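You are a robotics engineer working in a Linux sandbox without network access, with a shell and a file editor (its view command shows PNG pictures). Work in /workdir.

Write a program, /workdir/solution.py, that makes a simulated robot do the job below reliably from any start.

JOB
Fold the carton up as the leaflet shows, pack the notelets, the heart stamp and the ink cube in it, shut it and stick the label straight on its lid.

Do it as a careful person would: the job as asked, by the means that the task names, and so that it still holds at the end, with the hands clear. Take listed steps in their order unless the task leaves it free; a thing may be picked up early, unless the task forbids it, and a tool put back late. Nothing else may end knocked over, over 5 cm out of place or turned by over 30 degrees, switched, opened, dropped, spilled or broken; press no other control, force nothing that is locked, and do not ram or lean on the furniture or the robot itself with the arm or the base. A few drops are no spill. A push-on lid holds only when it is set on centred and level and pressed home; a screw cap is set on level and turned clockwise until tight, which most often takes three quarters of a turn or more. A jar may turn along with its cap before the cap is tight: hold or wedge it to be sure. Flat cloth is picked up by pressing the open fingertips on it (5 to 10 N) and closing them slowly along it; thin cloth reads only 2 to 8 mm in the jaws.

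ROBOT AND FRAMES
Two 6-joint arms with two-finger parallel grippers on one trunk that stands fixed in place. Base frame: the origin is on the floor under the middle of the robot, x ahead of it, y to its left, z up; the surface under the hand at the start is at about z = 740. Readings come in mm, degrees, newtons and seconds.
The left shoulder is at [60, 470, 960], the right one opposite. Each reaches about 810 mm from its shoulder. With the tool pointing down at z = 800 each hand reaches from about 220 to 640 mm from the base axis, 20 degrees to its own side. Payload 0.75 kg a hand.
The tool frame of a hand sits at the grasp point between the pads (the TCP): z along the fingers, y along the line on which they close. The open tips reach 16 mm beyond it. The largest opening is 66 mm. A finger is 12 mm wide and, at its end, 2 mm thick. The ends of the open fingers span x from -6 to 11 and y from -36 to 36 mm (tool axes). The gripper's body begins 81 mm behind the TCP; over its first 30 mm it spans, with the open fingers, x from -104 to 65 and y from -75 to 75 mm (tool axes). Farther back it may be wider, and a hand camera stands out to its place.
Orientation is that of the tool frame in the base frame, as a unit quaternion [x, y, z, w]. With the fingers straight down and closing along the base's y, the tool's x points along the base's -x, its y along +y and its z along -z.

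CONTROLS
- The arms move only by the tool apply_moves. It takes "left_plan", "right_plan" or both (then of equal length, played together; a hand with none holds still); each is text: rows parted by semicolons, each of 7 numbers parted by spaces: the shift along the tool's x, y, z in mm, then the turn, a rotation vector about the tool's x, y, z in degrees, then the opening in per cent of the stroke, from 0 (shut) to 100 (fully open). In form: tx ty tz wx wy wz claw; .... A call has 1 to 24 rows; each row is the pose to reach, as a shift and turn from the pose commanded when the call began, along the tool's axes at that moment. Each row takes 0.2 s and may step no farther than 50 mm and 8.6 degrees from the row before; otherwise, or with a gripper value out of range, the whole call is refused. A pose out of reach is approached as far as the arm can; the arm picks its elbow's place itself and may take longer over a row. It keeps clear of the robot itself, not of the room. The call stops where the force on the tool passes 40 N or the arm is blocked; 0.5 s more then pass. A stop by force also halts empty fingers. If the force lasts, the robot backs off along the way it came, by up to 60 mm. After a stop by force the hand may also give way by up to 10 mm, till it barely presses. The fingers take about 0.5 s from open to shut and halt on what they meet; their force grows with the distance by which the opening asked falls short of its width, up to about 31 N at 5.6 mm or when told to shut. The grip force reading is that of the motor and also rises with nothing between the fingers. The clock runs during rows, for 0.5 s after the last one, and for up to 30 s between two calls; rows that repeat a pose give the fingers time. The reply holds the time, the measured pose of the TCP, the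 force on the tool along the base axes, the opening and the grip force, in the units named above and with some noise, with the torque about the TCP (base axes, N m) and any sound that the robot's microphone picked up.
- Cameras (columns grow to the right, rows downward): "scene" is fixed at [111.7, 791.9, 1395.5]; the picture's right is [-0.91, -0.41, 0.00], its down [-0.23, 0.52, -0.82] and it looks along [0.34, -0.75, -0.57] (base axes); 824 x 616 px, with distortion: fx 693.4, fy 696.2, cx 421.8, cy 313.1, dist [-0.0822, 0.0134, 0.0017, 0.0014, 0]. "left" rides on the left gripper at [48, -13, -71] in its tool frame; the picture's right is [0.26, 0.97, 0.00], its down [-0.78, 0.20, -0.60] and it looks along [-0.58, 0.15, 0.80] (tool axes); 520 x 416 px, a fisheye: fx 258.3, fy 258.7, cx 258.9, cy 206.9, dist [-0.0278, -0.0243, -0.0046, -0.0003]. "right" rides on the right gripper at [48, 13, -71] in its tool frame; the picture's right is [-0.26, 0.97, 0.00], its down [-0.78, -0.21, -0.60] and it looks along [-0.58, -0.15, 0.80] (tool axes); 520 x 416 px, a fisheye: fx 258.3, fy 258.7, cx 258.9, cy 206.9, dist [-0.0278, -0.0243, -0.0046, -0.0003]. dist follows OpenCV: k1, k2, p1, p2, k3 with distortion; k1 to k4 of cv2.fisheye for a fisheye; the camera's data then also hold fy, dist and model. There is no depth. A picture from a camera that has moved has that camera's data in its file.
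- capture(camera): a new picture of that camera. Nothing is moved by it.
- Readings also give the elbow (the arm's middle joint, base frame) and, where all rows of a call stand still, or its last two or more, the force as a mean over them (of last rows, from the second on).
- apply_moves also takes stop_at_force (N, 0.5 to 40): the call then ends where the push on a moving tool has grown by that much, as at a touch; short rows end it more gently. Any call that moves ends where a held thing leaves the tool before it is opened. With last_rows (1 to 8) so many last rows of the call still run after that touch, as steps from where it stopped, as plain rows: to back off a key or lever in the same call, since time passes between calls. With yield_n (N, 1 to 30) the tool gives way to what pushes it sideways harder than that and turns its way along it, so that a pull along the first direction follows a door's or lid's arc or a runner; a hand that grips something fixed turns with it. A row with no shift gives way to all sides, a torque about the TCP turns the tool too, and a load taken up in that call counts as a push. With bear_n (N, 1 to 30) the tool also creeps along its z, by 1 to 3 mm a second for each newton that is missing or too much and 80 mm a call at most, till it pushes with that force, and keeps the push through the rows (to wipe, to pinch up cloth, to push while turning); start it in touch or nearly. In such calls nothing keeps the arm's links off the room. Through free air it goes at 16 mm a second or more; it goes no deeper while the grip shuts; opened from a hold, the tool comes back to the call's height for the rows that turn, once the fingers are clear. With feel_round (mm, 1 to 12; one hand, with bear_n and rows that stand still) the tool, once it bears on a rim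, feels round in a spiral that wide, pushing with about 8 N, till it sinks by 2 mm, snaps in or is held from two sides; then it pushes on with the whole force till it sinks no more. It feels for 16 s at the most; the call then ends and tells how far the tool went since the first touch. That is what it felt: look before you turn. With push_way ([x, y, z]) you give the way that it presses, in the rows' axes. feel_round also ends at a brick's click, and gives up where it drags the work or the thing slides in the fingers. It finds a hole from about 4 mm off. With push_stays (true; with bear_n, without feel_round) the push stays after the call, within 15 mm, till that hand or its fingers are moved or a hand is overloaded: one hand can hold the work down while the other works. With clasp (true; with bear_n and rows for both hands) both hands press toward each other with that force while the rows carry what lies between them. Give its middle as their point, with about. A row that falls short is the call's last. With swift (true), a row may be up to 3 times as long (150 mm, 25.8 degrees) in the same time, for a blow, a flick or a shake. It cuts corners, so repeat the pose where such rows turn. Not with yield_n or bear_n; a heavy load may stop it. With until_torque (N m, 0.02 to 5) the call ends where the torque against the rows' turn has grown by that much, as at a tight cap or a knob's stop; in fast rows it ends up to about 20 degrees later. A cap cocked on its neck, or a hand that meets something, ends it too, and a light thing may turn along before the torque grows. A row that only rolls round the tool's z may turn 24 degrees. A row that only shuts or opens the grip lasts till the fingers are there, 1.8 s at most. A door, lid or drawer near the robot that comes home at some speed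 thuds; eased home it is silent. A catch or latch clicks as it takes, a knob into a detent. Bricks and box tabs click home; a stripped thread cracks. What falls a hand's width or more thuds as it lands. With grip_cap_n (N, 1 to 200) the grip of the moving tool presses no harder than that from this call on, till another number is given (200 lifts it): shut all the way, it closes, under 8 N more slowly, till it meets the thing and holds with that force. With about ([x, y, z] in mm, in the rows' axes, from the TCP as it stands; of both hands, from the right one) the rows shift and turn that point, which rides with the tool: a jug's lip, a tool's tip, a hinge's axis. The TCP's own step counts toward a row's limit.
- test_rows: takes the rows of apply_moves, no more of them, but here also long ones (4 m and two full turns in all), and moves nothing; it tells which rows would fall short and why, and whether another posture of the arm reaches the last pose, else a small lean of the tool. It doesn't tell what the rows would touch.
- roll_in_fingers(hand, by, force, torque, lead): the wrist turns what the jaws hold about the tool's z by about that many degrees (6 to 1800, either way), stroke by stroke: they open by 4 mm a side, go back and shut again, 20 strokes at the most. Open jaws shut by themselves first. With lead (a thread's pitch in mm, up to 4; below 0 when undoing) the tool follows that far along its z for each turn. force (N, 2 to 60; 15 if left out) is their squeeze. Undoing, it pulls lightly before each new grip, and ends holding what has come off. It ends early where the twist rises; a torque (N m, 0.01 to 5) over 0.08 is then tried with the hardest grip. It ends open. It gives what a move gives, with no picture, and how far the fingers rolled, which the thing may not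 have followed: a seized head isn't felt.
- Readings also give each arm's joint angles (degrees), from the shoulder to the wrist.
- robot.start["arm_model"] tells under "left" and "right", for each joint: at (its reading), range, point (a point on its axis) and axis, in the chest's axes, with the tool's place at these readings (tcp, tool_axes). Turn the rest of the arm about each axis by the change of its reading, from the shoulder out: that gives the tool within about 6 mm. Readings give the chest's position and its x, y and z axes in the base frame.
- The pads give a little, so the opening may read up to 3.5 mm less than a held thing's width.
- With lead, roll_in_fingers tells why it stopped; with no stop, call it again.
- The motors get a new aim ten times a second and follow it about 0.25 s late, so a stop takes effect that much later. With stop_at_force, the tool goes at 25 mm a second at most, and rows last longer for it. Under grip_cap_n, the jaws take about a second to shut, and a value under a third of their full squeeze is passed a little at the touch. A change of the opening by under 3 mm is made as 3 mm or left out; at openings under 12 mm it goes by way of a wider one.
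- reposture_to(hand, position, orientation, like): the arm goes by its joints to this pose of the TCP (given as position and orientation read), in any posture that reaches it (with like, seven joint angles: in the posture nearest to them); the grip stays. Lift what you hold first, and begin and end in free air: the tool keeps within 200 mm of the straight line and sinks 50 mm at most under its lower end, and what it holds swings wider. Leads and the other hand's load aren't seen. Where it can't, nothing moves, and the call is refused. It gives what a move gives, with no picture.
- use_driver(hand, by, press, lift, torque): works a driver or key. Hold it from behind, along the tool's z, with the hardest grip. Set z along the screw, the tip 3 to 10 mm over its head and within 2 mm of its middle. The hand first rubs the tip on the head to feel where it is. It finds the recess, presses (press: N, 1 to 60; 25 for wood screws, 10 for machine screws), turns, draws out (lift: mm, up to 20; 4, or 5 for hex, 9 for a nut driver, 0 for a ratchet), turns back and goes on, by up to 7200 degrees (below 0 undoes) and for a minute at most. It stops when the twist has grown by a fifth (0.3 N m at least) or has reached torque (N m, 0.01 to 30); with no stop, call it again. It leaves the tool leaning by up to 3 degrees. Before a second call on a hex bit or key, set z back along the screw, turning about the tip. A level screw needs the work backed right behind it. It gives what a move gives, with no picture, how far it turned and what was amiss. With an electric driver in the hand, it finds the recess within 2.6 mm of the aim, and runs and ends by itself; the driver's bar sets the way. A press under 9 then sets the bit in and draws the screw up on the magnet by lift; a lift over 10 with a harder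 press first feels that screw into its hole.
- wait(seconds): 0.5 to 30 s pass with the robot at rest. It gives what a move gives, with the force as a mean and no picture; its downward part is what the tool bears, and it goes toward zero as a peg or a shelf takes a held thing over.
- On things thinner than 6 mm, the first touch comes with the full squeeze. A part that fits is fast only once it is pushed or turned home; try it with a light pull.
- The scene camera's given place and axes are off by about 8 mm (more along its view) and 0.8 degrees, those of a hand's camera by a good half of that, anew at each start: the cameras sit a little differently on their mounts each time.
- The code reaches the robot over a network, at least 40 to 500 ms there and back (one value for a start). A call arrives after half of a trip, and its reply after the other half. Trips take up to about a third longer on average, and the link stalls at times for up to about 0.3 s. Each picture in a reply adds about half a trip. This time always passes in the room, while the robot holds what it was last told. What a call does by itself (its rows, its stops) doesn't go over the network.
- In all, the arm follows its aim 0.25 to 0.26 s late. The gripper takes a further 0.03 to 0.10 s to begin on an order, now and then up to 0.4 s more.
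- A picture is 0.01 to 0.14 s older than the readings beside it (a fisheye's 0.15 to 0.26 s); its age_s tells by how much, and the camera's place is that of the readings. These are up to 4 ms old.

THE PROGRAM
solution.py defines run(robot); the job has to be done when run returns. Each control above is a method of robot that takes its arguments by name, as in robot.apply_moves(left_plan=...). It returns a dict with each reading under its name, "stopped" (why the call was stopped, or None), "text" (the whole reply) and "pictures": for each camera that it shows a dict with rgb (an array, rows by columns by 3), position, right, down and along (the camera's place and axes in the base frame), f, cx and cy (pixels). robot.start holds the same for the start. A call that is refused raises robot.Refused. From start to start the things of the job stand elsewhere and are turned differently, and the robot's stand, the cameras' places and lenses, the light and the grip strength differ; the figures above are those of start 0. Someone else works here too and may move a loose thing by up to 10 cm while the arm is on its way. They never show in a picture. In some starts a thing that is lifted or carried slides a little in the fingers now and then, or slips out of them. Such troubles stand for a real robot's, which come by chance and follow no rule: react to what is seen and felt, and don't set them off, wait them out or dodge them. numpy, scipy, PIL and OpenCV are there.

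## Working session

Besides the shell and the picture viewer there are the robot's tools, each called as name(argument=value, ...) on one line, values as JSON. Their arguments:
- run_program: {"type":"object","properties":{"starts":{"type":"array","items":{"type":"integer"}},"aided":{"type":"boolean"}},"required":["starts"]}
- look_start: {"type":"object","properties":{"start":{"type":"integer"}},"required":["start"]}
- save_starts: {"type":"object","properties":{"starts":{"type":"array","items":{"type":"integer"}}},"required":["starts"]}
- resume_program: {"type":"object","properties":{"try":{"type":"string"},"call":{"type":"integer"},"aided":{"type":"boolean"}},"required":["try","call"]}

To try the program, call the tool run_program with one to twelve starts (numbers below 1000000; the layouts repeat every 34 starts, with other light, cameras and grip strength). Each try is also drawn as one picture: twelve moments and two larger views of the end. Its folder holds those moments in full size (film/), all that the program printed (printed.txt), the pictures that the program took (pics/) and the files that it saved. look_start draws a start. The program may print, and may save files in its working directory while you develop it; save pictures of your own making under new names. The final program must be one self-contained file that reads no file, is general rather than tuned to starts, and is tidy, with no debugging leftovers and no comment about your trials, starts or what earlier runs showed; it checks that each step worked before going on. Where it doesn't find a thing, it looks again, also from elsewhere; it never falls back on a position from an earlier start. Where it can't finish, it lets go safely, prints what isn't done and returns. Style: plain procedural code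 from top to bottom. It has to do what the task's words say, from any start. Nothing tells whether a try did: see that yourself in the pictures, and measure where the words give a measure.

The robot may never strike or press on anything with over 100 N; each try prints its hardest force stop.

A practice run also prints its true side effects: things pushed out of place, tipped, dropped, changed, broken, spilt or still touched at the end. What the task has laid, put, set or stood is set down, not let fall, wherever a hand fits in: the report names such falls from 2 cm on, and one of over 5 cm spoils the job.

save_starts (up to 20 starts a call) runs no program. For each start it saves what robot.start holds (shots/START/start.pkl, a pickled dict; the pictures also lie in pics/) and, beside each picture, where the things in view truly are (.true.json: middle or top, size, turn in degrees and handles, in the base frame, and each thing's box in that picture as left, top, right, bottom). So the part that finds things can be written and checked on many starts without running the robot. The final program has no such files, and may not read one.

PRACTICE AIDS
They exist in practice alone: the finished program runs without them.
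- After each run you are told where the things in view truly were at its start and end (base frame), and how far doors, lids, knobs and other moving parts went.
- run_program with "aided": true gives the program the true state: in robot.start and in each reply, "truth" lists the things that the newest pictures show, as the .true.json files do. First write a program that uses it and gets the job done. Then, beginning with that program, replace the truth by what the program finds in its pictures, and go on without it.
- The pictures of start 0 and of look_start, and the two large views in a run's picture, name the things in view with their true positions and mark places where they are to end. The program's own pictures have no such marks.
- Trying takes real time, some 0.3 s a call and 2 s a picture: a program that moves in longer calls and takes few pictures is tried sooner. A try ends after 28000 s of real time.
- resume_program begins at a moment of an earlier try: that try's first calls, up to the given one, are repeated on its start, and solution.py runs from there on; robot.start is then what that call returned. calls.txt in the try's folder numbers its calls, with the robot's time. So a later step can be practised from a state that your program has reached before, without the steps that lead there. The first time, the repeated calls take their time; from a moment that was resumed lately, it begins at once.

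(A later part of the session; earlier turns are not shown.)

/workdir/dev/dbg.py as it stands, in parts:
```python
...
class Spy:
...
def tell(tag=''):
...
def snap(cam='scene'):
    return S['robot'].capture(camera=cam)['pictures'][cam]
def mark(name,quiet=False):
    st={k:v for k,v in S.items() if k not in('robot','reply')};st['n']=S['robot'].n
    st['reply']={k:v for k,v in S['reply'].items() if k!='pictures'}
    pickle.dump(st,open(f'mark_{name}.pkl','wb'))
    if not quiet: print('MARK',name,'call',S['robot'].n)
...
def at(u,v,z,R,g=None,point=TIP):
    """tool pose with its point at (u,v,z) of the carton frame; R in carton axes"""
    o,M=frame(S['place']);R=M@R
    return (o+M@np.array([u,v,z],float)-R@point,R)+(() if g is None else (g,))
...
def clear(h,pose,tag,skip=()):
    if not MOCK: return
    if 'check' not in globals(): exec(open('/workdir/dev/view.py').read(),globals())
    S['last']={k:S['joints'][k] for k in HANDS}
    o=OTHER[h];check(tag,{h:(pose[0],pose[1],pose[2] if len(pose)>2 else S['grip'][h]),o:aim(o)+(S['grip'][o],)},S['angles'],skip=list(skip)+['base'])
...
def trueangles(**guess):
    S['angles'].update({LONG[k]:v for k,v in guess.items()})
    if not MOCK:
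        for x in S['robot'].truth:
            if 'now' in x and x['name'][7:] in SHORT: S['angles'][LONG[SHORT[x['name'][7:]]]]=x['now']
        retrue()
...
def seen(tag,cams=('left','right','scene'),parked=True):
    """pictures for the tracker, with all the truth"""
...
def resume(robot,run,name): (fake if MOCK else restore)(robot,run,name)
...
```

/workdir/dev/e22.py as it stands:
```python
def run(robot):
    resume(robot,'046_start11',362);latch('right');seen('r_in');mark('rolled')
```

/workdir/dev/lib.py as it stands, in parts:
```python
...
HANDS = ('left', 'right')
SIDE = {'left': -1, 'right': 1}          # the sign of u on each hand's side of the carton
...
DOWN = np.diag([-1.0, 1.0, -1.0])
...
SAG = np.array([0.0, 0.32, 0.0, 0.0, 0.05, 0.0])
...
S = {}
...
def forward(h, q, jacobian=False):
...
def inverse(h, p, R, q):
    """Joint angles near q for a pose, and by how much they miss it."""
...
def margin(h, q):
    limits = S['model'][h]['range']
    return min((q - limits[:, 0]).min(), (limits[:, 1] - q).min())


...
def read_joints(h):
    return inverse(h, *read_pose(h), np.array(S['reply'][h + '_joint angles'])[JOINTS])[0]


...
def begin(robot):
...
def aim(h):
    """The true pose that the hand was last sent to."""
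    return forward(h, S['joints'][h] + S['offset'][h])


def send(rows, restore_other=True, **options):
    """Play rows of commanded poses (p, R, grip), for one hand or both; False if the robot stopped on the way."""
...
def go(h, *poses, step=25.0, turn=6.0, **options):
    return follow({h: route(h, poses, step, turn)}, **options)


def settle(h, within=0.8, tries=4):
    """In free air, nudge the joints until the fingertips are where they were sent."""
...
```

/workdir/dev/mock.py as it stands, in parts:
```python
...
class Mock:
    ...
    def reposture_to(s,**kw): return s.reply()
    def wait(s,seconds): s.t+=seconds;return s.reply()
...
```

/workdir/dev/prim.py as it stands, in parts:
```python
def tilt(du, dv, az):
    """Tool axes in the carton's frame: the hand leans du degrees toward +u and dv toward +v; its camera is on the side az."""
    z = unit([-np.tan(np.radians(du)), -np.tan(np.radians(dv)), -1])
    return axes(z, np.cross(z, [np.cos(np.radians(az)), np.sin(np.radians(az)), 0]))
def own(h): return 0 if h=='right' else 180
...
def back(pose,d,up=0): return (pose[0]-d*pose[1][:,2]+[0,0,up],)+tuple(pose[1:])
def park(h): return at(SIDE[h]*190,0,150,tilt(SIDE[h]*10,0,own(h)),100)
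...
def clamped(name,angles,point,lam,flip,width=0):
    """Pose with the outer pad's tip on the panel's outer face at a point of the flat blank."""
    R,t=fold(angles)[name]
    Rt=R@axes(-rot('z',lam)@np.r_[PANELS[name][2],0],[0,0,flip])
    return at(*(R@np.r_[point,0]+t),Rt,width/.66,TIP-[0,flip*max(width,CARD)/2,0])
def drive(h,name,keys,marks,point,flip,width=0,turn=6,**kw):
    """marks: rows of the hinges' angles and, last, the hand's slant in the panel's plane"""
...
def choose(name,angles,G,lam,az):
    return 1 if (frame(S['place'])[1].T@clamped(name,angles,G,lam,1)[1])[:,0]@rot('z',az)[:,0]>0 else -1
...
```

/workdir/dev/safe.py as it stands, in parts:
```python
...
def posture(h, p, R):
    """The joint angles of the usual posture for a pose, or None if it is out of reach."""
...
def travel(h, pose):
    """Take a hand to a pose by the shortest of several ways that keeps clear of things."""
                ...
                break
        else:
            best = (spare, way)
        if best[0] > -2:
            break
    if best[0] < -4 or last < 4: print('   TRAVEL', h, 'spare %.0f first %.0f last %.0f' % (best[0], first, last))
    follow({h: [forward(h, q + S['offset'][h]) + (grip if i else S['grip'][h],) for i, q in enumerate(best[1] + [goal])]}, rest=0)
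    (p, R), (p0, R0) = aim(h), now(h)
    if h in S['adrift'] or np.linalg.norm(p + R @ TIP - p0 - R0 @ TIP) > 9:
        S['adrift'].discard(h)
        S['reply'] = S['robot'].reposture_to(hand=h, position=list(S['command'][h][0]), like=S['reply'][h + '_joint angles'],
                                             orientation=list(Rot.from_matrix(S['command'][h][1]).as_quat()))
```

resume_program(try="046_start11", call=403, aided=true)

```text
start 11: the program ran to its end; ended at 747 s after 62 calls; force stops 0; side effects: none; picture: runs/048_start11/film.png
truly, at the start (base frame, mm): carton middle [362.0, 33.0, 741.0], turned -90.0 degrees; notelets middle [407.0, -319.0, 755.0], turned -87.0 degrees; carton inside top [366.0, 33.0, 742.0], turned -90.0 degrees; heart stamp middle [497.0, -330.0, 757.0], turned -98.0 degrees; ink cube middle [577.0, -316.0, 755.0], turned -85.0 degrees; label middle [378.0, 384.0, 815.0], turned -123.0 degrees; carton left outer wall middle [362.0, 134.0, 741.0], turned to -0.0 degrees (shut 90.0, open 0.0); carton left front ear middle [292.0, 126.0, 741.0], turned to -0.0 degrees (shut 90.0, open 0.0); carton left wall top middle [362.0, 162.0, 741.0], turned to -0.0 degrees (shut 90.0, open 0.0); carton front wall middle [291.0, 33.0, 741.0], turned to 0.0 degrees (shut 90.0, open 0.0); carton left inner wall middle [362.0, 188.0, 741.0], turned to -0.0 degrees (shut 90.0, open 0.0); carton left back ear middle [431.0, 126.0, 741.0], turned to 0.0 degrees (shut 90.0, open 0.0); carton back wall middle [433.0, 33.0, 741.0], turned to -0.0 degrees (shut 90.0, open 0.0); carton right front ear middle [292.0, -60.0, 741.0], turned to -0.0 degrees (shut 90.0, open 0.0); carton left lid wing middle [504.0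, 119.0, 741.0], turned to 0.0 degrees (shut 90.0, open 0.0); carton right outer wall middle [362.0, -68.0, 741.0], turned to -0.0 degrees (shut 90.0, open 0.0)
truly, at the end (base frame, mm): carton middle [335.0, 12.0, 741.0], turned -91.0 degrees; notelets middle [407.0, -319.0, 755.0], turned -87.0 degrees; carton inside top [339.0, 12.0, 742.0], turned -91.0 degrees; heart stamp middle [497.0, -330.0, 757.0], turned -98.0 degrees; ink cube middle [577.0, -316.0, 755.0], turned -85.0 degrees; label middle [378.0, 384.0, 815.0], turned -123.0 degrees; carton right wall top middle [333.0, -96.0, 783.0], turned to 14.4 degrees (shut 90.0, open 0.0); carton right inner wall middle [333.0, -76.0, 799.0], turned to 79.2 degrees (shut 90.0, open 0.0); carton right lid wing middle [405.0, -75.0, 828.0], turned to 3.4 degrees (shut 90.0, open 0.0); carton left lid wing middle [409.0, 96.0, 827.0], turned to -0.4 degrees (shut 90.0, open 0.0); carton left wall top middle [336.0, 86.0, 791.0], turned to 94.4 degrees (shut 90.0, open 0.0); carton right outer wall middle [333.0, -79.0, 761.0], turned to 52.0 degrees (shut 90.0, open 0.0); carton left outer wall middle [336.0, 88.0, 766.0], turned to 89.5 degrees (shut 90.0, open 0.0); carton left inner wall middle [336.0, 83.0, 766.0], turned to 84.8 degrees (shut 90.0, open 0.0); carton right back ear middle [359.0, -62.0, 764.0], turned to 88.9 degrees (shut 90.0, open 0.0); carton right front ear middle [307.0, -62.0, 764.0], turned to 87.0 degrees (shut 90.0, open 0.0)
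truly, parts that move: carton left outer wall turns from 90 (shut) to 0 (open) degrees: -0 at the start, -0 to 89.5 on the way, 89.5 at the end; carton left front ear turns from 90 (shut) to 0 (open) degrees: -0 at the start, -0 to 89.4 on the way, 89.4 at the end; carton left wall top turns from 90 (shut) to 0 (open) degrees: -0 at the start, -0 to 95.3 on the way, 94.4 at the end; carton front wall turns from 90 (shut) to 0 (open) degrees: 0 at the start, 0 to 90.4 on the way, 90.2 at the end; carton left inner wall turns from 90 (shut) to 0 (open) degrees: -0 at the start, -0 to 84.8 on the way, 84.8 at the end; carton left back ear turns from 90 (shut) to 0 (open) degrees: 0 at the start, 0 to 89.4 on the way, 89.4 at the end; carton back wall turns from 90 (shut) to 0 (open) degrees: -0 at the start, -0 to 91.5 on the way, 91.5 at the end; carton right front ear turns from 90 (shut) to 0 (open) degrees: -0 at the start, -0 to 112 on the way, 87 at the end
4.1, -3.9]
[432] up | Rbe=130 Rfe=98 Rtop=-11 | [337  11 741] -90 t0 | L[-21.8 -12.2   0.9] e[-0.5 -1.6 -0.2] w0 R[62.5 -1.6 43.3] e[-9.8 -1.6  6.3] w24
      Rout=90.7 Rtop=-11.0 Rin=126.0 gf 32.9 24.5 [1.4, 4.7, -5.4]
[434] up | Rbe=126 Rfe=94 | [336  11 741] -90 t0 | L[-21.7 -12.5   0.9] e[-0.4 -1.9 -0.2] w0 R[63.5 -2.3 43.5] e[-10.1  -2.3   4.5] w23
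      Rout=90.6 Rtop=-10.5 Rin=127.0 gf 32.9 22.8 [6.6, 13.7, -5.3]
[436] up | Rbe=121 Rfe=90 Rin=128 Rtop=-9 | [336  10 741] -91 t0 | L[-21.6 -12.8   1.1] e[-0.3 -2.2 -0. ] w0 R[65.  -3.2 43.6] e[-8.6 -3.2  2.6] w21
      Rout=90.3 Rtop=-8.9 Rin=127.8 gf 31.3 21.4 [2.9, 8.6, -6.5]
[438] up | Rbe=114 Rin=131 | [335  10 741] -91 t0 | L[-21.6 -13.1   1.1] e[-0.3 -2.5 -0. ] w0 R[66.5 -3.8 44. ] e[-7.1 -3.8  1. ] w18
      Rout=90.4 Rtop=-7.8 Rin=131.1 gf 32.6 18.0 [2.6, 7.5, -6.1]
[440] up | Rbe=90 Rin=139 Rtop=22 | [336  11 741] -91 t0 | L[-22.  -12.9   1. ] e[-0.8 -2.3 -0. ] w0 R[71.3 -3.2 43.1] e[-2.3 -3.2 -1.9] w7
      Rout=90.6 Rtop=22.0 Rin=138.9 gf 21.6 6.8 [1.9, 4.9, -4.5]
[442] shut | Rin=137 Rtop=27 | [336  11 741] -91 t0 | L[-22.  -13.    1.1] e[-0.8 -2.4 -0. ] w0 R[71.5 -3.6 42.9] e[ 0.2 -0.4 -0.2] w6
      Rout=90.6 Rtop=27.4 Rin=136.6 gf 20.9 6.5 [0.1, -0.4, 0.3]
[444] push 3 | Rin=125 Rtop=54 | [335  11 741] -91 t0 | L[-22. -13.   1.] e[-0.8 -2.4 -0.1] w0 R[72.2 -3.2 39.7] e[ 0.9 -0.  -0.4] w5
      Rout=90.5 Rtop=54.0 Rin=125.4 gf 16.9 5.4 [-2.0, -2.9, 22.8]
[446] push 6 |  | [335  11 741] -91 t0 | L[-22.  -13.    0.9] e[-0.8 -2.4 -0.1] w0 R[72.2 -3.3 36.2] e[ 0.9 -0.1 -0.9] w5
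      Rout=90.5 Rtop=55.2 Rin=124.3 gf 16.5 5.4 [0.5, 0.4, 22.4]
[448] push 9 |  | [335  11 741] -91 t0 | L[-22.1 -13.    0.9] e[-0.9 -2.4 -0.1] w0 R[72.2 -3.6 33.8] e[ 0.8 -0.4 -0.3] w5
      Rout=90.5 Rtop=55.5 Rin=124.0 gf 16.8 5.4 [2.6, 3.6, 22.5]
[450] push 12 |  | [335  11 741] -91 t0 | L[-22.1 -13.1   1. ] e[-0.9 -2.5 -0.1] w0 R[72.1 -3.6 31.2] e[ 0.8 -0.4  0.1] w5
      Rout=90.4 Rtop=55.9 Rin=123.7 gf 17.2 5.4 [2.3, 5.4, 24.0]
[452] push 15 | Rin=123 Rtop=56 | [335  11 741] -91 t0 | L[-22.1 -13.1   1. ] e[-0.9 -2.5 -0.1] w0 R[72.  -3.6 28.4] e[ 0.7 -0.4  0.3] w5
      Rout=90.4 Rtop=56.5 Rin=123.1 gf 17.3 5.4 [2.8, 4.3, 24.3]
[456] open | B=92 Rfe=87 Rin=79 Rtop=14 | [335  11 741] -91 t0 | L[-22.1 -13.4   1. ] e[-0.9 -2.8 -0.1] w0 R[ 76.3 -15.6  73.5] e[ 3.4 -4.1 -8.3] w39
      Rout=nan Rtop=14.4 Rin=79.4 gf 0.1 39.4 [-0.3, -0.7, -5.9]
[465] r_in | Rwing=3 Rout=52 | [335  12 741] -91 t0 |
MARK rolled call 465
```

```bash
cd /workdir; dev/log 048_start11 | head -8
```

```text
[410] holding | B=88 F=88 Lbe=89 Lfe=89 Lin=84 Lout=89 Ltop=95 lid=-39 Rbe=87 Rfe=85 | [338  11 741] -90 t0 |
[412] under | Rin=59 Rout=51 Rtop=54 | [338  11 741] -90 t0 | R[108.4  -4.5  51.5] e[ 4.9 -4.5 -6.3] w44
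[414] pegged | F=90 Rbe=152 Rfe=89 Rin=129 Rout=90 Rtop=-20 | [338  11 741] -90 t0 | R[59.5  1.6 42. ] e[-9.8  1.6 19.3] w32
[416] ready | Rin=123 Rtop=-13 | [338  11 741] -90 t0 | R[58.5  1.6 42.7] e[-11.    1.6  21.7] w32
      Rout=90.3 Rtop=-13.2 Rin=123.0 gf 30.0 32.0 [-9.6, -14.8, 27.2]
[418] up | Rfe=105 | [338  11 741] -90 t0 | R[58.5  1.4 42.9] e[-12.2   1.4  19.9] w31
      Rout=90.8 Rtop=-13.7 Rin=123.4 gf 28.0 31.3 [4.5, 11.0, 11.0]
[420] up | Rbe=147 Rfe=111 | [338  11 741] -90 t0 | R[58.7  1.3 43. ] e[-12.    1.3  18. ] w30
```

```bash
cd /workdir/dev; ./b e22.py 11 1
```

```text
start 11 time 40 calls 33
```

resume_program(try="046_start11", call=362, aided=true)

```text
start 11: the program ran to its end; ended at 669 s after 28 calls; force stops 0; side effects: none; picture: runs/049_start11/film.png
truly, at the start (base frame, mm): carton middle [362.0, 33.0, 741.0], turned -90.0 degrees; notelets middle [407.0, -319.0, 755.0], turned -87.0 degrees; carton inside top [366.0, 33.0, 742.0], turned -90.0 degrees; heart stamp middle [497.0, -330.0, 757.0], turned -98.0 degrees; ink cube middle [577.0, -316.0, 755.0], turned -85.0 degrees; label middle [378.0, 384.0, 815.0], turned -123.0 degrees; carton left outer wall middle [362.0, 134.0, 741.0], turned to -0.0 degrees (shut 90.0, open 0.0); carton left front ear middle [292.0, 126.0, 741.0], turned to -0.0 degrees (shut 90.0, open 0.0); carton left wall top middle [362.0, 162.0, 741.0], turned to -0.0 degrees (shut 90.0, open 0.0); carton front wall middle [291.0, 33.0, 741.0], turned to 0.0 degrees (shut 90.0, open 0.0); carton left inner wall middle [362.0, 188.0, 741.0], turned to -0.0 degrees (shut 90.0, open 0.0); carton left back ear middle [431.0, 126.0, 741.0], turned to 0.0 degrees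 (shut 90.0, open 0.0); carton back wall middle [433.0, 33.0, 741.0], turned to -0.0 degrees (shut 90.0, open 0.0); carton right front ear middle [292.0, -60.0, 741.0], turned to -0.0 degrees (shut 90.0, open 0.0); carton left lid wing middle [504.0, 119.0, 741.0], turned to 0.0 degrees (shut 90.0, open 0.0); carton right outer wall middle [362.0, -68.0, 741.0], turned to -0.0 degrees (shut 90.0, open 0.0)
truly, at the end (base frame, mm): carton middle [338.0, 10.0, 741.0], turned -90.0 degrees; notelets middle [407.0, -319.0, 755.0], turned -87.0 degrees; carton inside top [342.0, 10.0, 742.0], turned -90.0 degrees; heart stamp middle [497.0, -330.0, 757.0], turned -98.0 degrees; ink cube middle [577.0, -316.0, 755.0], turned -85.0 degrees; label middle [378.0, 384.0, 815.0], turned -123.0 degrees; carton right lid wing middle [414.0, -76.0, 827.0], turned to 3.4 degrees (shut 90.0, open 0.0); carton left lid wing middle [415.0, 95.0, 826.0], turned to -0.5 degrees (shut 90.0, open 0.0); carton left wall top middle [338.0, 84.0, 791.0], turned to 95.3 degrees (shut 90.0, open 0.0); carton right wall top middle [338.0, -64.0, 791.0], turned to 88.0 degrees (shut 90.0, open 0.0); carton left outer wall middle [338.0, 86.0, 766.0], turned to 89.5 degrees (shut 90.0, open 0.0); carton right outer wall middle [338.0, -66.0, 766.0], turned to 89.4 degrees (shut 90.0, open 0.0); carton left inner wall middle [338.0, 81.0, 766.0], turned to 83.9 degrees (shut 90.0, open 0.0); carton left back ear middle [365.0, 83.0, 765.0], turned to 89.4 degrees (shut 90.0, open 0.0); carton right inner wall middle [338.0, -61.0, 767.0], turned to 91.2 degrees (shut 90.0, open 0.0); carton right front ear middle [311.0, -64.0, 765.0], turned to 89.4 degrees (shut 90.0, open 0.0)
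truly, parts that move: carton left outer wall turns from 90 (shut) to 0 (open) degrees: -0 at the start, -0 to 89.5 on the way, 89.5 at the end; carton left front ear turns from 90 (shut) to 0 (open) degrees: -0 at the start, -0 to 89.4 on the way, 89.4 at the end; carton left wall top turns from 90 (shut) to 0 (open) degrees: -0 at the start, -0 to 95.3 on the way, 95.3 at the end; carton front wall turns from 90 (shut) to 0 (open) degrees: 0 at the start, 0 to 89.1 on the way, 89.1 at the end; carton left inner wall turns from 90 (shut) to 0 (open) degrees: -0 at the start, -0 to 83.9 on the way, 83.9 at the end; carton left back ear turns from 90 (shut) to 0 (open) degrees: 0 at the start, 0 to 89.4 on the way, 89.4 at the end; carton back wall turns from 90 (shut) to 0 (open) degrees: -0 at the start, -0 to 89 on the way, 89 at the end; carton right front ear turns from 90 (shut) to 0 (open) degrees: -0 at the start, -0 to 89.4 on the way, 89.4 at the end
[364] ready | F=88 Lbe=89 Lin=84 Lout=89 Ltop=95 Rbe=89 Rfe=89 Rin=63 Rout=89 Rtop=100 | [339   9 741] -90 t0 | L[-22.  -12.3   1.1] e[-0.3 -0.2 -0.1] w0 R[67.8 -4.3 19.1] e[-1.7 -4.3 -1.9] w16
      Rout=89.1 Rtop=99.7 Rin=63.1 gf 3.7 15.6 [-4.3, -5.0, 5.4]
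   NOTE 365 stopped in row 4 (right hand) the held thing left the tool; the commanded pose is now the measured one
[367] up | Rin=100 Rtop=75 | [339  10 741] -90 t0 | L[-22.4 -12.6   1.2] e[-0.7 -0.5 -0. ] w0 R[71.8 -4.5 20.5] e[-0.1 -0.   0.1] w12
      Rout=89.4 Rtop=74.8 Rin=100.2 gf 0.1 11.6 [-2.6, -5.0, 0.2]
[369] up | Rin=106 | [339  10 741] -89 t0 | L[-22.8 -12.5   1.2] e[-1.1 -0.4 -0. ] w0 R[71.2  0.4 29.3] e[-1.1  0.4  4.3] w8
      Rout=89.6 Rtop=73.1 Rin=105.7 gf 0.1 7.8 [2.2, 3.2, -6.2]
[371] up |  | [339  10 741] -90 t0 | L[-22.9 -12.7   1.2] e[-1.2 -0.6 -0. ] w0 R[71.4  0.6 30.1] e[-2.2  0.6  3.1] w5
      Rout=89.7 Rtop=73.8 Rin=106.5 gf 27.2 5.4 [3.8, 7.6, -4.1]
[373] shut |  | [338  10 741] -90 t0 | L[-22.9 -13.3   0.9] e[-1.2 -1.2 -0.2] w0 R[71.6 -1.2 30. ] e[ 0.2 -1.9 -0.1] w5
      Rout=89.7 Rtop=73.5 Rin=106.8 gf 17.1 5.4 [2.0, 4.3, -2.7]
   NOTE 374 heard click
[375] push 3 | Rin=92 Rtop=89 | [338  10 741] -90 t0 | L[-23.  -13.3   0.8] e[-1.3 -1.2 -0.3] w0 R[71.5 -1.3 28.7] e[ 0.1 -2.   1.6] w6
      Rout=89.5 Rtop=88.6 Rin=91.9 gf 17.9 5.8 [2.1, 3.6, 19.7]
[379] open | B=89 Lfe=89 | [338  10 741] -90 t0 | L[-23.1 -13.4   0.8] e[-1.4 -1.3 -0.3] w0 R[ 71.5 -10.1  83.9] e[-0.6 -1.6  0.4] w40
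      Rout=89.4 Rtop=88.0 Rin=91.2 gf 0.2 39.8 [0.7, -0.2, -4.9]
[390] r_in | Rwing=3 | [338  10 741] -90 t0 |
MARK rolled call 390
```

```bash
cd /workdir/dev; cat view.py; cat > prim3.py <<'E'

def grip_front(h):
    s=SIDE[h];A=S['angles'];G=(s*44,-78);lam=s*26;flip=choose('front',A,G,lam,own(h))
    p,R,_=clamped('front',A,G,lam,flip)
    travel(h,back((p,R,35),40));go(h,(p,R),step=18,rest=1);settle(h,1.2,2);clear(h,aim(h),'front',['front'])
    go(h,(p,R,0),rest=3,grip_cap_n=200);snap(h);trueangles();tell('gripped')
def ungrip(h,d=50,w=30):
    p,R=aim(h);go(h,(p,R,w),rest=2,grip_cap_n=200);go(h,back((p,R),d),rest=0)
def wing(h,goal=148):
    s=SIDE[h];name=h+' wing';A=S['angles'];l,e=A['lid'],A.get(name,0);G=(s*97,152);lam=s*np.interp(l,[-40,0],[45,70]);l2=s*73;keys=['lid',name]
    flip=choose(name,A,G,lam,own(h))
    p,R,_=clamped(name,A,G,lam,flip)
    travel(h,back((p,R,55),45));clear(h,aim(h),'over');go(h,(p,R),step=18,rest=0);clear(h,aim(h),'at',[name])
    go(h,(p,R,0),rest=3,grip_cap_n=14);snap(h);tell('shut')
    drive(h,name,keys,[(l,e,lam),(0,30,l2),(0,90,l2),(0,goal,l2)],G,flip,rest=0,turn=8);snap(h)
    wait(3);tell('held')
    drive(h,name,keys,[(0,goal,l2),(0,90,l2)],G,flip,turn=8)
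    ungrip(h,45,25);A[name]=85;snap(h);tell('free')
def tuck(h,goal=115):
    s=SIDE[h];A=S['angles'];l,e=A['lid'],A.get('tuck',0);G=(s*28,208);lam=-s*22;keys=['lid','tuck']
    flip=choose('tuck',A,G,lam,own(h))
    p,R,_=clamped('tuck',A,G,lam,flip)
    travel(h,back((p,R,60),45));clear(h,aim(h),'over');go(h,(p,R),step=18,rest=0);clear(h,aim(h),'at',['tuck'])
    go(h,(p,R,0),rest=3,grip_cap_n=14);snap(h);tell('shut')
    drive(h,'tuck',keys,[(l,e,lam),(-35,55,lam),(-75,goal,lam)],G,flip,rest=0,turn=8);snap(h)
    wait(3);tell('held')
    drive(h,'tuck',keys,[(-75,goal,lam),(-48,66,lam)],G,flip,turn=8)
    ungrip(h,45,30);snap(h);tell('free')
E
sed -i 's/prim2.py \$1/prim2.py prim3.py $1/' b
cat > e24.py <<'E'
def run(robot):
    resume(robot,'049_start11','rolled');A=S['angles']
    grip_front('left');wing('right');ungrip('left');seen('r_wing');mark('rwing')
    grip_front('right');wing('left');travel('left',park('left'));seen('l_wing',('left','scene'),False);tuck('left');ungrip('right');seen('tuck');mark('tuck')
E
./b e24.py 11 80 | grep -v "^\[" | cut -c1-190
```

```text
# offline: clearance report and pictures of planned poses
def arm_balls(h,p,R,g):
    q,miss=inverse(h,p,R,np.array([50,30,80,0,60,0.]) if 'last' not in S or h not in S['last'] else S['last'][h])
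    if miss>1 or margin(h,q)<0:
        for roll in (0,120,-120):
            q,miss=inverse(h,p,R,np.array([50,30,80,0,60,roll*1.]))
            if miss<1 and margin(h,q)>0: break
    S.setdefault('last',{})[h]=q
    B=hand_balls(h,g*.66);B=np.c_[B[:,:3]@R.T+p,B[:,3]]
    m=S['model'][h];Rr,t=np.eye(3),np.zeros(3);pts=[]
    for point,axis,turn in zip(m['point'],m['axis'],np.radians(q-m['at'])):
        pts.append(Rr@point+t);r=cv2.Rodrigues(axis*turn)[0];t=t+Rr@(point-r@point);Rr=Rr@r
    A=[np.r_[pts[4]+(pts[2]-pts[4])*k,36] for k in np.linspace(0,1,8)]
    return np.vstack([B,A]),q,miss
def check(tag,poses,angles,draw=None,skip=()):
    o,M=frame(S['place']);F=fold(angles);out=tag;balls={}
    for h,(p,R,g) in poses.items():
        B,q,miss=arm_balls(h,p,R,g);balls[h]=B
        plat=(np.hypot(np.maximum(B[:,0]-180,0),np.maximum(B[:,2]-833,0))-B[:,3]).min()
        out+=' | %s lim %.0f%s plat %.0f table %.0f'%(h[0].upper(),margin(h,q),' MISS' if miss>1 else '',plat,(B[B[:,3]>9,2]-B[B[:,3]>9,3]).min()-740)
        low=B[B[:,2]-B[:,3]<822];out+=' out %.0f q%s'%((SIDE[h]*((low[:,:3]-o)@M)[:,0]+low[:,3]).max() if len(low) else 0,' '.join('%.0f'%x for x in q[2:]))
        for n in PANELS:
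            X=(SKIN[n]@F[n][0].T+F[n][1])@M.T+o
            d=(np.linalg.norm(X[:,None]-B[None,:,:3],axis=2)-B[:,3]).min()
            if d<6 and n not in skip: out+=' %s:%.0f'%(n,d)
    if len(balls)==2:
        a,b=balls.values();out+=' | hands %.0f'%(np.linalg.norm(a[:,None,:3]-b[None,:,:3],axis=2)-a[:,None,3]-b[None,:,3]).min()
    print(out)
    if draw is not None:
        ims=[]
        for V in (np.array([[1,0,0],[0,0,1],[0,-1,0.]]),np.array([[1,0,0],[0,1,0],[0,0,1.]]),np.array([[0,1,0],[0,0,1],[1,0,0.]])):
            im=np.full((330,500,3),255,'uint8');items=[];c=np.array([250,300 if V[1,2] else 200])
            px=lambda X:(c+(X@V.T)[...,:2]*[1,-1]).astype('int32')
            for n in PANELS:
                X=np.c_[np.array(PANELS[n][3],float),np.full(len(PANELS[n][3]),.75)]@F[n][0].T+F[n][1];items.append(((X@V[2]).mean(),X,None))
            for h,B in balls.items():
                for b in B: X=M.T@(b[:3]-o);items.append((X@V[2],X,(b[3],h)))
            for d,X,r in sorted(items,key=lambda i:i[0]):
                if r is None: cv2.fillPoly(im,[px(X)],(200,180,250));cv2.polylines(im,[px(X)],True,(80,0,160))
                else: cv2.circle(im,tuple(px(X).tolist()),int(r[0]),(160,90,40) if r[1]=='left' else (40,120,40),1)
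            ims.append(im)
        cv2.putText(ims[0],tag,(5,15),0,.5,(0,0,0));draw.append(np.hstack(ims))
def offline(n,place):
    import types
    begin(types.SimpleNamespace(start=pickle.load(open(f'/workdir/shots/{n}/start.pkl','rb'))));S['place']=np.array(place,float)
def show(ims): cv2.imwrite('/tmp/m.png',np.vstack(ims))
front | L lim 41 plat 44 table 69 out 100 q110 36 23 -67 left top:3 left inner:4 | R lim 60 plat 136 table 195 out 0 q108 9 55 -52 | hands 145
over | R lim 25 plat 244 table 117 out 0 q75 56 80 -67 | L lim 41 plat 44 table 69 out 100 q110 36 23 -67 front:0 left top:4 left inner:3 | hands 189
at | R lim 23 plat 223 table 92 out 115 q77 58 75 -68 | L lim 41 plat 44 table 69 out 100 q110 36 23 -67 front:0 left top:4 left inner:3 | hands 164
right wing [ 0. 30. 73.] | R lim 45 plat 155 table 149 out 0 q95 6 44 -14 | L lim 41 plat 44 table 69 out 100 q110 36 23 -67 front:0 left top:4 left inner:3 | hands 70
right wing [ 0. 90. 73.] | R lim 39 plat 127 table 150 out 0 q84 -16 58 68 | L lim 41 plat 44 table 69 out 100 q110 36 23 -67 front:0 left top:4 left inner:3 | hands 8
right wing [  0. 148.  73.] | R lim 20 plat 155 table 149 out 0 q49 -13 90 119 tuck:1 | L lim 41 plat 44 table 69 out 100 q110 36 23 -67 front:0 left top:4 left inner:3 | hands 22
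right wing [ 0. 90. 73.] | R lim 39 plat 127 table 150 out 0 q84 -16 58 68 | L lim 41 plat 44 table 69 out 100 q110 36 23 -67 front:0 left top:4 left inner:3 | hands 8
MARK rwing call 413
front | R lim 39 plat 42 table 69 out 100 q106 32 23 -60 right top:3 right inner:3 | L lim 61 plat 137 table 195 out 0 q110 9 55 -56 | hands 143
over | L lim 49 plat 198 table 188 out 0 q93 20 56 -61 | R lim 39 plat 42 table 69 out 100 q106 32 23 -60 front:0 right top:4 right inner:3 | hands 133
at | L lim 43 plat 177 table 146 out 0 q94 21 50 -62 | R lim 39 plat 42 table 69 out 100 q106 32 23 -60 front:0 right top:4 right inner:3 | hands 103
left wing [  0.  30. -73.] | L lim 47 plat 157 table 149 out 0 q98 7 44 -18 | R lim 39 plat 42 table 69 out 100 q106 32 23 -60 front:0 right top:4 right inner:3 | hands 70
left wing [  0.  90. -73.] | L lim 41 plat 128 table 150 out 0 q88 -16 55 65 | R lim 39 plat 42 table 69 out 100 q106 32 23 -60 front:0 right top:4 right inner:3 | hands 8
left wing [  0. 148. -73.] | L lim 24 plat 156 table 149 out 0 q57 -14 86 118 tuck:1 | R lim 39 plat 42 table 69 out 100 q106 32 23 -60 front:0 right top:4 right inner:3 | hands 22
left wing [  0.  90. -73.] | L lim 41 plat 128 table 150 out 0 q88 -16 55 65 | R lim 39 plat 42 table 69 out 100 q106 32 23 -60 front:0 right top:4 right inner:3 | hands 8
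over | L lim 44 plat 219 table 242 out 0 q75 18 65 -51 | R lim 39 plat 42 table 69 out 100 q106 32 23 -60 front:0 right top:4 right inner:3 | hands 81
at | L lim 40 plat 199 table 201 out 0 q76 19 60 -51 | R lim 39 plat 42 table 69 out 100 q106 32 23 -60 front:0 right top:4 right inner:3 | hands 67
tuck [-35.  55.  22.] | L lim 41 plat 192 table 177 out 0 q85 3 39 -47 | R lim 39 plat 42 table 69 out 100 q106 32 23 -60 front:0 right top:4 right inner:3 | hands 62
tuck [-75. 115.  22.] | L lim 36 plat 154 table 111 out 0 q95 -54 16 2 | R lim 39 plat 42 table 69 out 100 q106 32 23 -60 front:0 right top:4 right inner:3 | hands 27
tuck [-48.  66.  22.] | L lim 38 plat 201 table 164 out 0 q81 6 40 -51 | R lim 39 plat 42 table 69 out 100 q106 32 23 -60 front:0 right top:4 right inner:3 | hands 70
MARK tuck call 450
start 11 time 93 calls 60
```

View /workdir/start0/pics/000_scene.png

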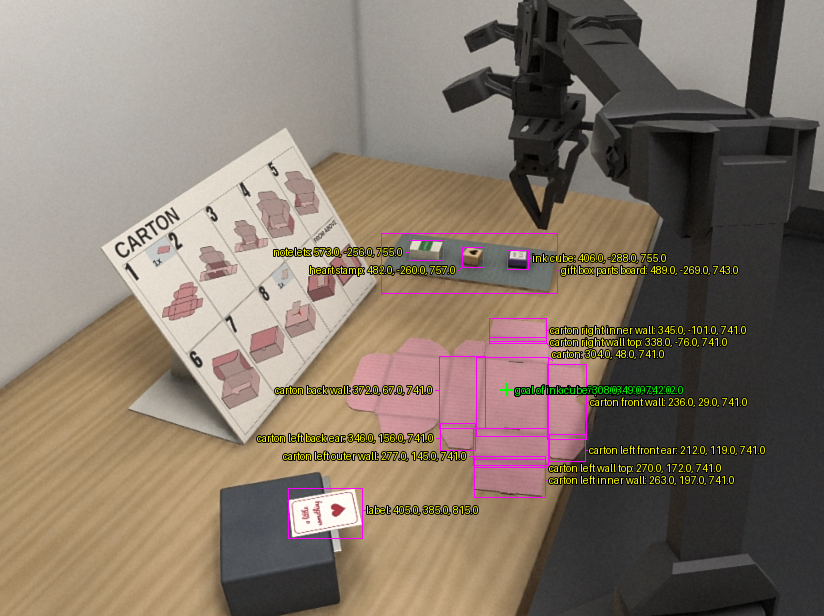

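```bash
cd /workdir/dev; sed -i "s/G=(s\*44,-78);lam=s\*26/G=(s*38,-79);lam=s*37/" prim3.py; ./b e24.py 11 80 | grep -v "^\[" | sed 's/plat [0-9]* table [0-9]* out [0-9]*//g' | cut -c1-170 | sed -n '1p;5p;9p;13p;20p'
```

```text
front | L lim 41  q115 80 21 -112 left front ear:4 left outer:4 left top:2 left inner:2 | R lim 60  q108 9 55 -52 | hands 165
right wing [ 0. 90. 73.] | R lim 39  q84 -16 58 68 | L lim 41  q115 80 21 -112 front:0 left front ear:4 left outer:4 left top:2 left inner:2 | hands 27
front | R lim 39  q112 77 19 -106 right front ear:5 right outer:5 right top:1 right inner:1 | L lim 61  q110 9 55 -56 | hands 163
left wing [  0.  90. -73.] | L lim 41  q88 -16 55 65 | R lim 39  q112 77 19 -106 front:0 right front ear:4 right outer:4 right top:1 right inner:1 | han
tuck [-48.  66.  22.] | L lim 38  q81 6 40 -51 | R lim 39  q112 77 19 -106 front:0 right front ear:4 right outer:4 right top:1 right inner:1 | hands 90
```

resume_program(try="049_start11", call=390, aided=true)

```text
start 11: the program crashed; ended at 717 s after 31 calls; force stops 0; side effects: stationery box front is still touched; picture: runs/050_start11/film.png
truly, at the start (base frame, mm): carton middle [362.0, 33.0, 741.0], turned -90.0 degrees; notelets middle [407.0, -319.0, 755.0], turned -87.0 degrees; carton inside top [366.0, 33.0, 742.0], turned -90.0 degrees; heart stamp middle [497.0, -330.0, 757.0], turned -98.0 degrees; ink cube middle [577.0, -316.0, 755.0], turned -85.0 degrees; label middle [378.0, 384.0, 815.0], turned -123.0 degrees; carton left outer wall middle [362.0, 134.0, 741.0], turned to -0.0 degrees (shut 90.0, open 0.0); carton left front ear middle [292.0, 126.0, 741.0], turned to -0.0 degrees (shut 90.0, open 0.0); carton left wall top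 middle [362.0, 162.0, 741.0], turned to -0.0 degrees (shut 90.0, open 0.0); carton front wall middle [291.0, 33.0, 741.0], turned to 0.0 degrees (shut 90.0, open 0.0); carton left inner wall middle [362.0, 188.0, 741.0], turned to -0.0 degrees (shut 90.0, open 0.0); carton left back ear middle [431.0, 126.0, 741.0], turned to 0.0 degrees (shut 90.0, open 0.0); carton back wall middle [433.0, 33.0, 741.0], turned to -0.0 degrees (shut 90.0, open 0.0); carton right front ear middle [292.0, -60.0, 741.0], turned to -0.0 degrees (shut 90.0, open 0.0); carton left lid wing middle [504.0, 119.0, 741.0], turned to 0.0 degrees (shut 90.0, open 0.0); carton right outer wall middle [362.0, -68.0, 741.0], turned to -0.0 degrees (shut 90.0, open 0.0)
truly, at the end (base frame, mm): carton middle [324.0, 5.0, 820.0], turned -158.0 degrees; notelets middle [407.0, -319.0, 755.0], turned -87.0 degrees; carton inside top [327.0, 3.0, 820.0], turned -158.0 degrees; heart stamp middle [497.0, -330.0, 757.0], turned -98.0 degrees; ink cube middle [577.0, -316.0, 755.0], turned -85.0 degrees; label middle [378.0, 384.0, 815.0], turned -123.0 degrees; carton right front ear middle [287.0, -16.0, 750.0], turned to 89.4 degrees (shut 90.0, open 0.0); carton front wall middle [275.0, -12.0, 825.0], turned to 90.7 degrees (shut 90.0, open 0.0); carton right inner wall middle [313.0, -23.0, 751.0], turned to 83.1 degrees (shut 90.0, open 0.0); carton right outer wall middle [313.0, -23.0, 746.0], turned to 89.5 degrees (shut 90.0, open 0.0); carton right wall top middle [309.0, -47.0, 749.0], turned to 96.0 degrees (shut 90.0, open 0.0); carton back wall middle [365.0, -27.0, 818.0], turned to 89.8 degrees (shut 90.0, open 0.0); carton right lid wing middle [348.0, -103.0, 751.0], turned to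 80.4 degrees (shut 90.0, open 0.0); carton left inner wall middle [326.0, -17.0, 892.0], turned to 82.9 degrees (shut 90.0, open 0.0); carton left outer wall middle [327.0, -17.0, 897.0], turned to 89.5 degrees (shut 90.0, open 0.0); carton left wall top middle [323.0, -41.0, 896.0], turned to 96.3 degrees (shut 90.0, open 0.0)
truly, parts that move: carton left outer wall turns from 90 (shut) to 0 (open) degrees: -0 at the start, -0 to 90 on the way, 89.5 at the end; carton left front ear turns from 90 (shut) to 0 (open) degrees: -0 at the start, -0 to 89.4 on the way, 89.4 at the end; carton left wall top turns from 90 (shut) to 0 (open) degrees: -0 at the start, -0 to 98.1 on the way, 96.3 at the end; carton front wall turns from 90 (shut) to 0 (open) degrees: 0 at the start, 0 to 90.7 on the way, 90.7 at the end; carton left inner wall turns from 90 (shut) to 0 (open) degrees: -0 at the start, -0 to 83.9 on the way, 82.9 at the end; carton left back ear turns from 90 (shut) to 0 (open) degrees: 0 at the start, 0 to 89.5 on the way, 89.4 at the end; carton back wall turns from 90 (shut) to 0 (open) degrees: -0 at the start, -0 to 89.8 on the way, 89.8 at the end; carton right front ear turns from 90 (shut) to 0 (open) degrees: -0 at the start, -0 to 90.3 on the way, 89.4 at the end
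[396] gripped | B=89 F=90 Lbe=89 Lin=83 Lout=90 Ltop=97 lid=-37 Rfe=89 Rtop=88 | [348  -6 746] -89 t3 | L[-53.7 -48.2  40.8] e[1.2 8.4 7.1] w1
[400] shut | Lfe=89 lid=-40 Rin=91 Rwing=4 Rout=89 | [349  -4 743] -88 t1 | L[-53.6 -48.2  40.4] e[1.3 8.4 6.7] w1 R[96.  74.9 87.6] e[-1.  -4.7 -8.3] w1
[403] held | lid=-12 Rwing=142 tuck=-14 | [344  -7 743] -91 t3 | L[-52.6 -51.6  40.1] e[2.3 5.  6.4] w1 R[40.6 23.5 99.3] e[-1.9 -8.  -7.6] w2
[407] free | lid=-20 Rwing=81 tuck=1 | [345  -6 742] -89 t1 | L[-52.7 -51.1  40.1] e[2.2 5.5 6.4] w1
[416] r_wing |  | [327  30 741] -101 t0 |
MARK rwing call 416
   NOTE 419 right hand out of reach, approached as far as the arm can row 1 (row 1: the arm would meet the robot's body; short by 6.0 mm and 1.0 degrees)
[421] gripped | Rin=83 Rtop=96 | [324   5 820] -158 t87 | R[ 51.5 -11.9  25.3] e[ 3.8  3.8 -8.7] w2
Traceback (most recent call last):
  File "solution.py", line 1014, in run
    grip_front('right');wing('left');travel('left',park('left'));seen('l_wing',('left','scene'),False);tuck('left');ungrip('right');seen('tuck');mark('tuck')
                        ~~~~^^^^^^^^
  File "solution.py", line 995, in wing
    travel(h,back((p,R,55),45));clear(h,aim(h),'over');go(h,(p,R),step=18,rest=0);clear(h,aim(h),'at',[name])
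    ~~~~~~^^^^^^^^^^^^^^^^^^^^^
  File "solution.py", line 510, in travel
    raise Failed('the %s hand does not reach %s' % (h, np.round(pose[0])))
<run_path>.Failed: the left hand does not reach [476. -30. 891.]
```

```bash
cd /workdir/dev; cat > e25.py <<'E'
def run(robot):
    begin(Spy(robot));h='right';np.set_printoptions(precision=2)
    go(h,([350,-200,900],DOWN))
    def dither(tag):
        c=S['command'][h];q=inverse(h,*c,S['joints'][h])[0];out=[]
        before=read_joints(h)-q
        for s in (1,-1):
            send({h:[forward(h,q+s*1.6)+(100,)]*2});out.append(read_joints(h)-q-s*1.6)
        send({h:[c+(100,)]*2})
        print(tag,'rest',before,'mid',(out[0]+out[1])/2,'band',(out[1]-out[0])/2)
    dither('plain')
    for i in range(2):
        c=S['command'][h]
        send({h:[(c[0]+[0,0,30],c[1],100)]});send({h:[c+(100,)]})
        S['reply']=S['robot'].reposture_to(hand=h,position=list(c[0]),like=S['reply'][h+'_joint angles'],orientation=list(Rot.from_matrix(c[1]).as_quat()))
        dither('reposture')
    print(S['reply'][h+'_position'],S['reply'][h+'_orientation'],S['reply'][h+'_joint angles'])
    for i in range(2):
        c=S['command'][h]
        ok=send({h:[(c[0]+[0,0,20*(-1)**i],c[1],100)]},stop_at_force=.5);print(ok)
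        dither('stop')
E
./b e25.py 11 1
```

```text
start 11 time 27 calls 24
```

run_program(starts=[11], aided=true)

```text
start 11: the program ran to its end; ended at 27 s after 26 calls; force stops 0; side effects: none; picture: runs/051_start11/film.png
truly, at the start (base frame, mm): carton middle [362.0, 33.0, 741.0], turned -90.0 degrees; notelets middle [407.0, -319.0, 755.0], turned -87.0 degrees; carton inside top [366.0, 33.0, 742.0], turned -90.0 degrees; heart stamp middle [497.0, -330.0, 757.0], turned -98.0 degrees; ink cube middle [577.0, -316.0, 755.0], turned -85.0 degrees; label middle [378.0, 384.0, 815.0], turned -123.0 degrees; carton left outer wall middle [362.0, 134.0, 741.0], turned to -0.0 degrees (shut 90.0, open 0.0); carton left front ear middle [292.0, 126.0, 741.0], turned to -0.0 degrees (shut 90.0, open 0.0); carton left wall top middle [362.0, 162.0, 741.0], turned to -0.0 degrees (shut 90.0, open 0.0); carton front wall middle [291.0, 33.0, 741.0], turned to 0.0 degrees (shut 90.0, open 0.0); carton left inner wall middle [362.0, 188.0, 741.0], turned to -0.0 degrees (shut 90.0, open 0.0); carton left back ear middle [431.0, 126.0, 741.0], turned to 0.0 degrees (shut 90.0, open 0.0); carton back wall middle [433.0, 33.0, 741.0], turned to -0.0 degrees (shut 90.0, open 0.0); carton right front ear middle [292.0, -60.0, 741.0], turned to -0.0 degrees (shut 90.0, open 0.0); carton left lid wing middle [504.0, 119.0, 741.0], turned to 0.0 degrees (shut 90.0, open 0.0); carton right outer wall middle [362.0, -68.0, 741.0], turned to -0.0 degrees (shut 90.0, open 0.0)
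truly, at the end (base frame, mm): carton middle [362.0, 33.0, 741.0], turned -90.0 degrees; notelets middle [407.0, -319.0, 755.0], turned -87.0 degrees; carton inside top [366.0, 33.0, 742.0], turned -90.0 degrees; heart stamp middle [497.0, -330.0, 757.0], turned -98.0 degrees; ink cube middle [577.0, -316.0, 755.0], turned -85.0 degrees; label middle [378.0, 384.0, 815.0], turned -123.0 degrees; carton right inner wall middle [362.0, -122.0, 741.0], turned to -0.0 degrees (shut 90.0, open 0.0); carton right wall top middle [362.0, -95.0, 741.0], turned to -0.0 degrees (shut 90.0, open 0.0); carton right outer wall middle [362.0, -68.0, 741.0], turned to -0.0 degrees (shut 90.0, open 0.0); carton right front ear middle [292.0, -60.0, 741.0], turned to -0.0 degrees (shut 90.0, open 0.0); carton right back ear middle [431.0, -60.0, 741.0], turned to 0.0 degrees (shut 90.0, open 0.0); gift box parts board middle [492.0, -320.0, 743.0], turned -91.0 degrees; carton left outer wall middle [362.0, 134.0, 741.0], turned to -0.0 degrees (shut 90.0, open 0.0); carton left front ear middle [292.0, 126.0, 741.0], turned to -0.0 degrees (shut 90.0, open 0.0); carton left wall top middle [362.0, 162.0, 741.0], turned to -0.0 degrees (shut 90.0, open 0.0); carton front wall middle [291.0, 33.0, 741.0], turned to 0.0 degrees (shut 90.0, open 0.0)
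truly, parts that move: carton left outer wall turns from 90 (shut) to 0 (open) degrees: -0 at the start, -0 to -0 on the way, -0 at the end; carton left front ear turns from 90 (shut) to 0 (open) degrees: -0 at the start, -0 to -0 on the way, -0 at the end; carton left wall top turns from 90 (shut) to 0 (open) degrees: -0 at the start, -0 to -0 on the way, -0 at the end; carton front wall turns from 90 (shut) to 0 (open) degrees: 0 at the start, 0 to 0 on the way, 0 at the end; carton left inner wall turns from 90 (shut) to 0 (open) degrees: -0 at the start, -0 to -0 on the way, -0 at the end; carton left back ear turns from 90 (shut) to 0 (open) degrees: 0 at the start, 0 to 0 on the way, 0 at the end; carton back wall turns from 90 (shut) to 0 (open) degrees: -0 at the start, -0 to -0 on the way, -0 at the end; carton right front ear turns from 90 (shut) to 0 (open) degrees: -0 at the start, -0 to -0 on the way, -0 at the end
plain rest [-0.08 -0.2  -0.9  -0.06  0.6  -0.24] mid [ 0.02  0.26 -0.4   0.06  0.45  0.08] band [0.03 0.72 0.37 0.09 0.47 0.1 ]
reposture rest [-0.08  0.2  -0.06  0.    0.09 -0.15] mid [-0.01  0.83  0.3   0.02  0.16  0.06] band [0.1  0.69 0.44 0.15 0.36 0.04]
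reposture rest [-0.01  0.37 -0.24 -0.19  0.42  0.11] mid [ 0.03  1.09  0.36 -0.04 -0.12  0.02] band [0.18 0.78 0.41 0.01 0.24 0.43]
[348.8, -200.5, 893.7] [0.001, 1.0, -0.003, -0.003] [43.0, 14.5, 0.0, 103.8, 0.0, 62.3, 43.0]
   NOTE 17 stopped in row 1 (right hand) the force on the tool changed by as much as was asked; the commanded pose now lies on the row's line, as far along as the tool got
False
stop rest [-0.   -0.02  0.03  0.01 -0.17 -0.  ] mid [ 0.09  0.14  0.06  0.14 -0.1   0.02] band [-0.01  0.66  0.56  0.25  0.26  0.27]
   NOTE 22 stopped in row 1 (right hand) the force on the tool changed by as much as was asked; the commanded pose now lies on the row's line, as far along as the tool got
False
stop rest [ 0.05 -0.05  0.04 -0.09 -0.07  0.09] mid [ 0.25 -0.19 -0.07 -0.15  0.14  0.25] band [-0.05  0.61  0.51  0.22  0.23  0.07]
```

```bash
cd /workdir/dev; cat > e25.py <<'E'
def run(robot):
    begin(Spy(robot));SAG[:]=0;S['place']=np.array([350,0,-90.]);out=[]
    for h in HANDS:
        c=S['command'][h]
        S['reply']=S['robot'].reposture_to(hand=h,position=list(c[0]),like=S['reply'][h+'_joint angles'],orientation=list(Rot.from_matrix(c[1]).as_quat()))
        travel(h,at(SIDE[h]*260,0,220,tilt(0,0,own(h))))
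    rng=np.random.default_rng(1)
    for h in HANDS:
        s=SIDE[h];n=0
        while n<22:
            pose=at(s*rng.uniform(-20,170),rng.uniform(-50,90),rng.uniform(125,190),tilt(s*rng.uniform(-15,35),rng.uniform(-25,20),own(h)+s*rng.uniform(-170,20)))
            if posture(h,*pose) is None or margin(h,posture(h,*pose))<6: continue
            n+=1;travel(h,pose)
            for k in range(2):
                out.append((h,S['joints'][h].copy(),S['lead'][h].copy(),read_joints(h),k,S['model'][h]))
                if k==0:
                    try: go(h,(pose[0]+rng.normal(size=3)*[10,10,8],pose[1]),step=8,rest=1)
                    except Failed: break
        travel(h,at(SIDE[h]*260,0,220,tilt(0,0,own(h))))
    pickle.dump(out,open('sag.pkl','wb'))
E
sed -i "s/if h in S\['adrift'\] or np.linalg.norm(p + R @ TIP - p0 - R0 @ TIP) > 9:/if h in S['adrift'] or np.linalg.norm(p + R @ TIP - p0 - R0 @ TIP) > 25:/" safe.py; ./b e25.py 11 1
```

```text
start 11 time 223 calls 94
```

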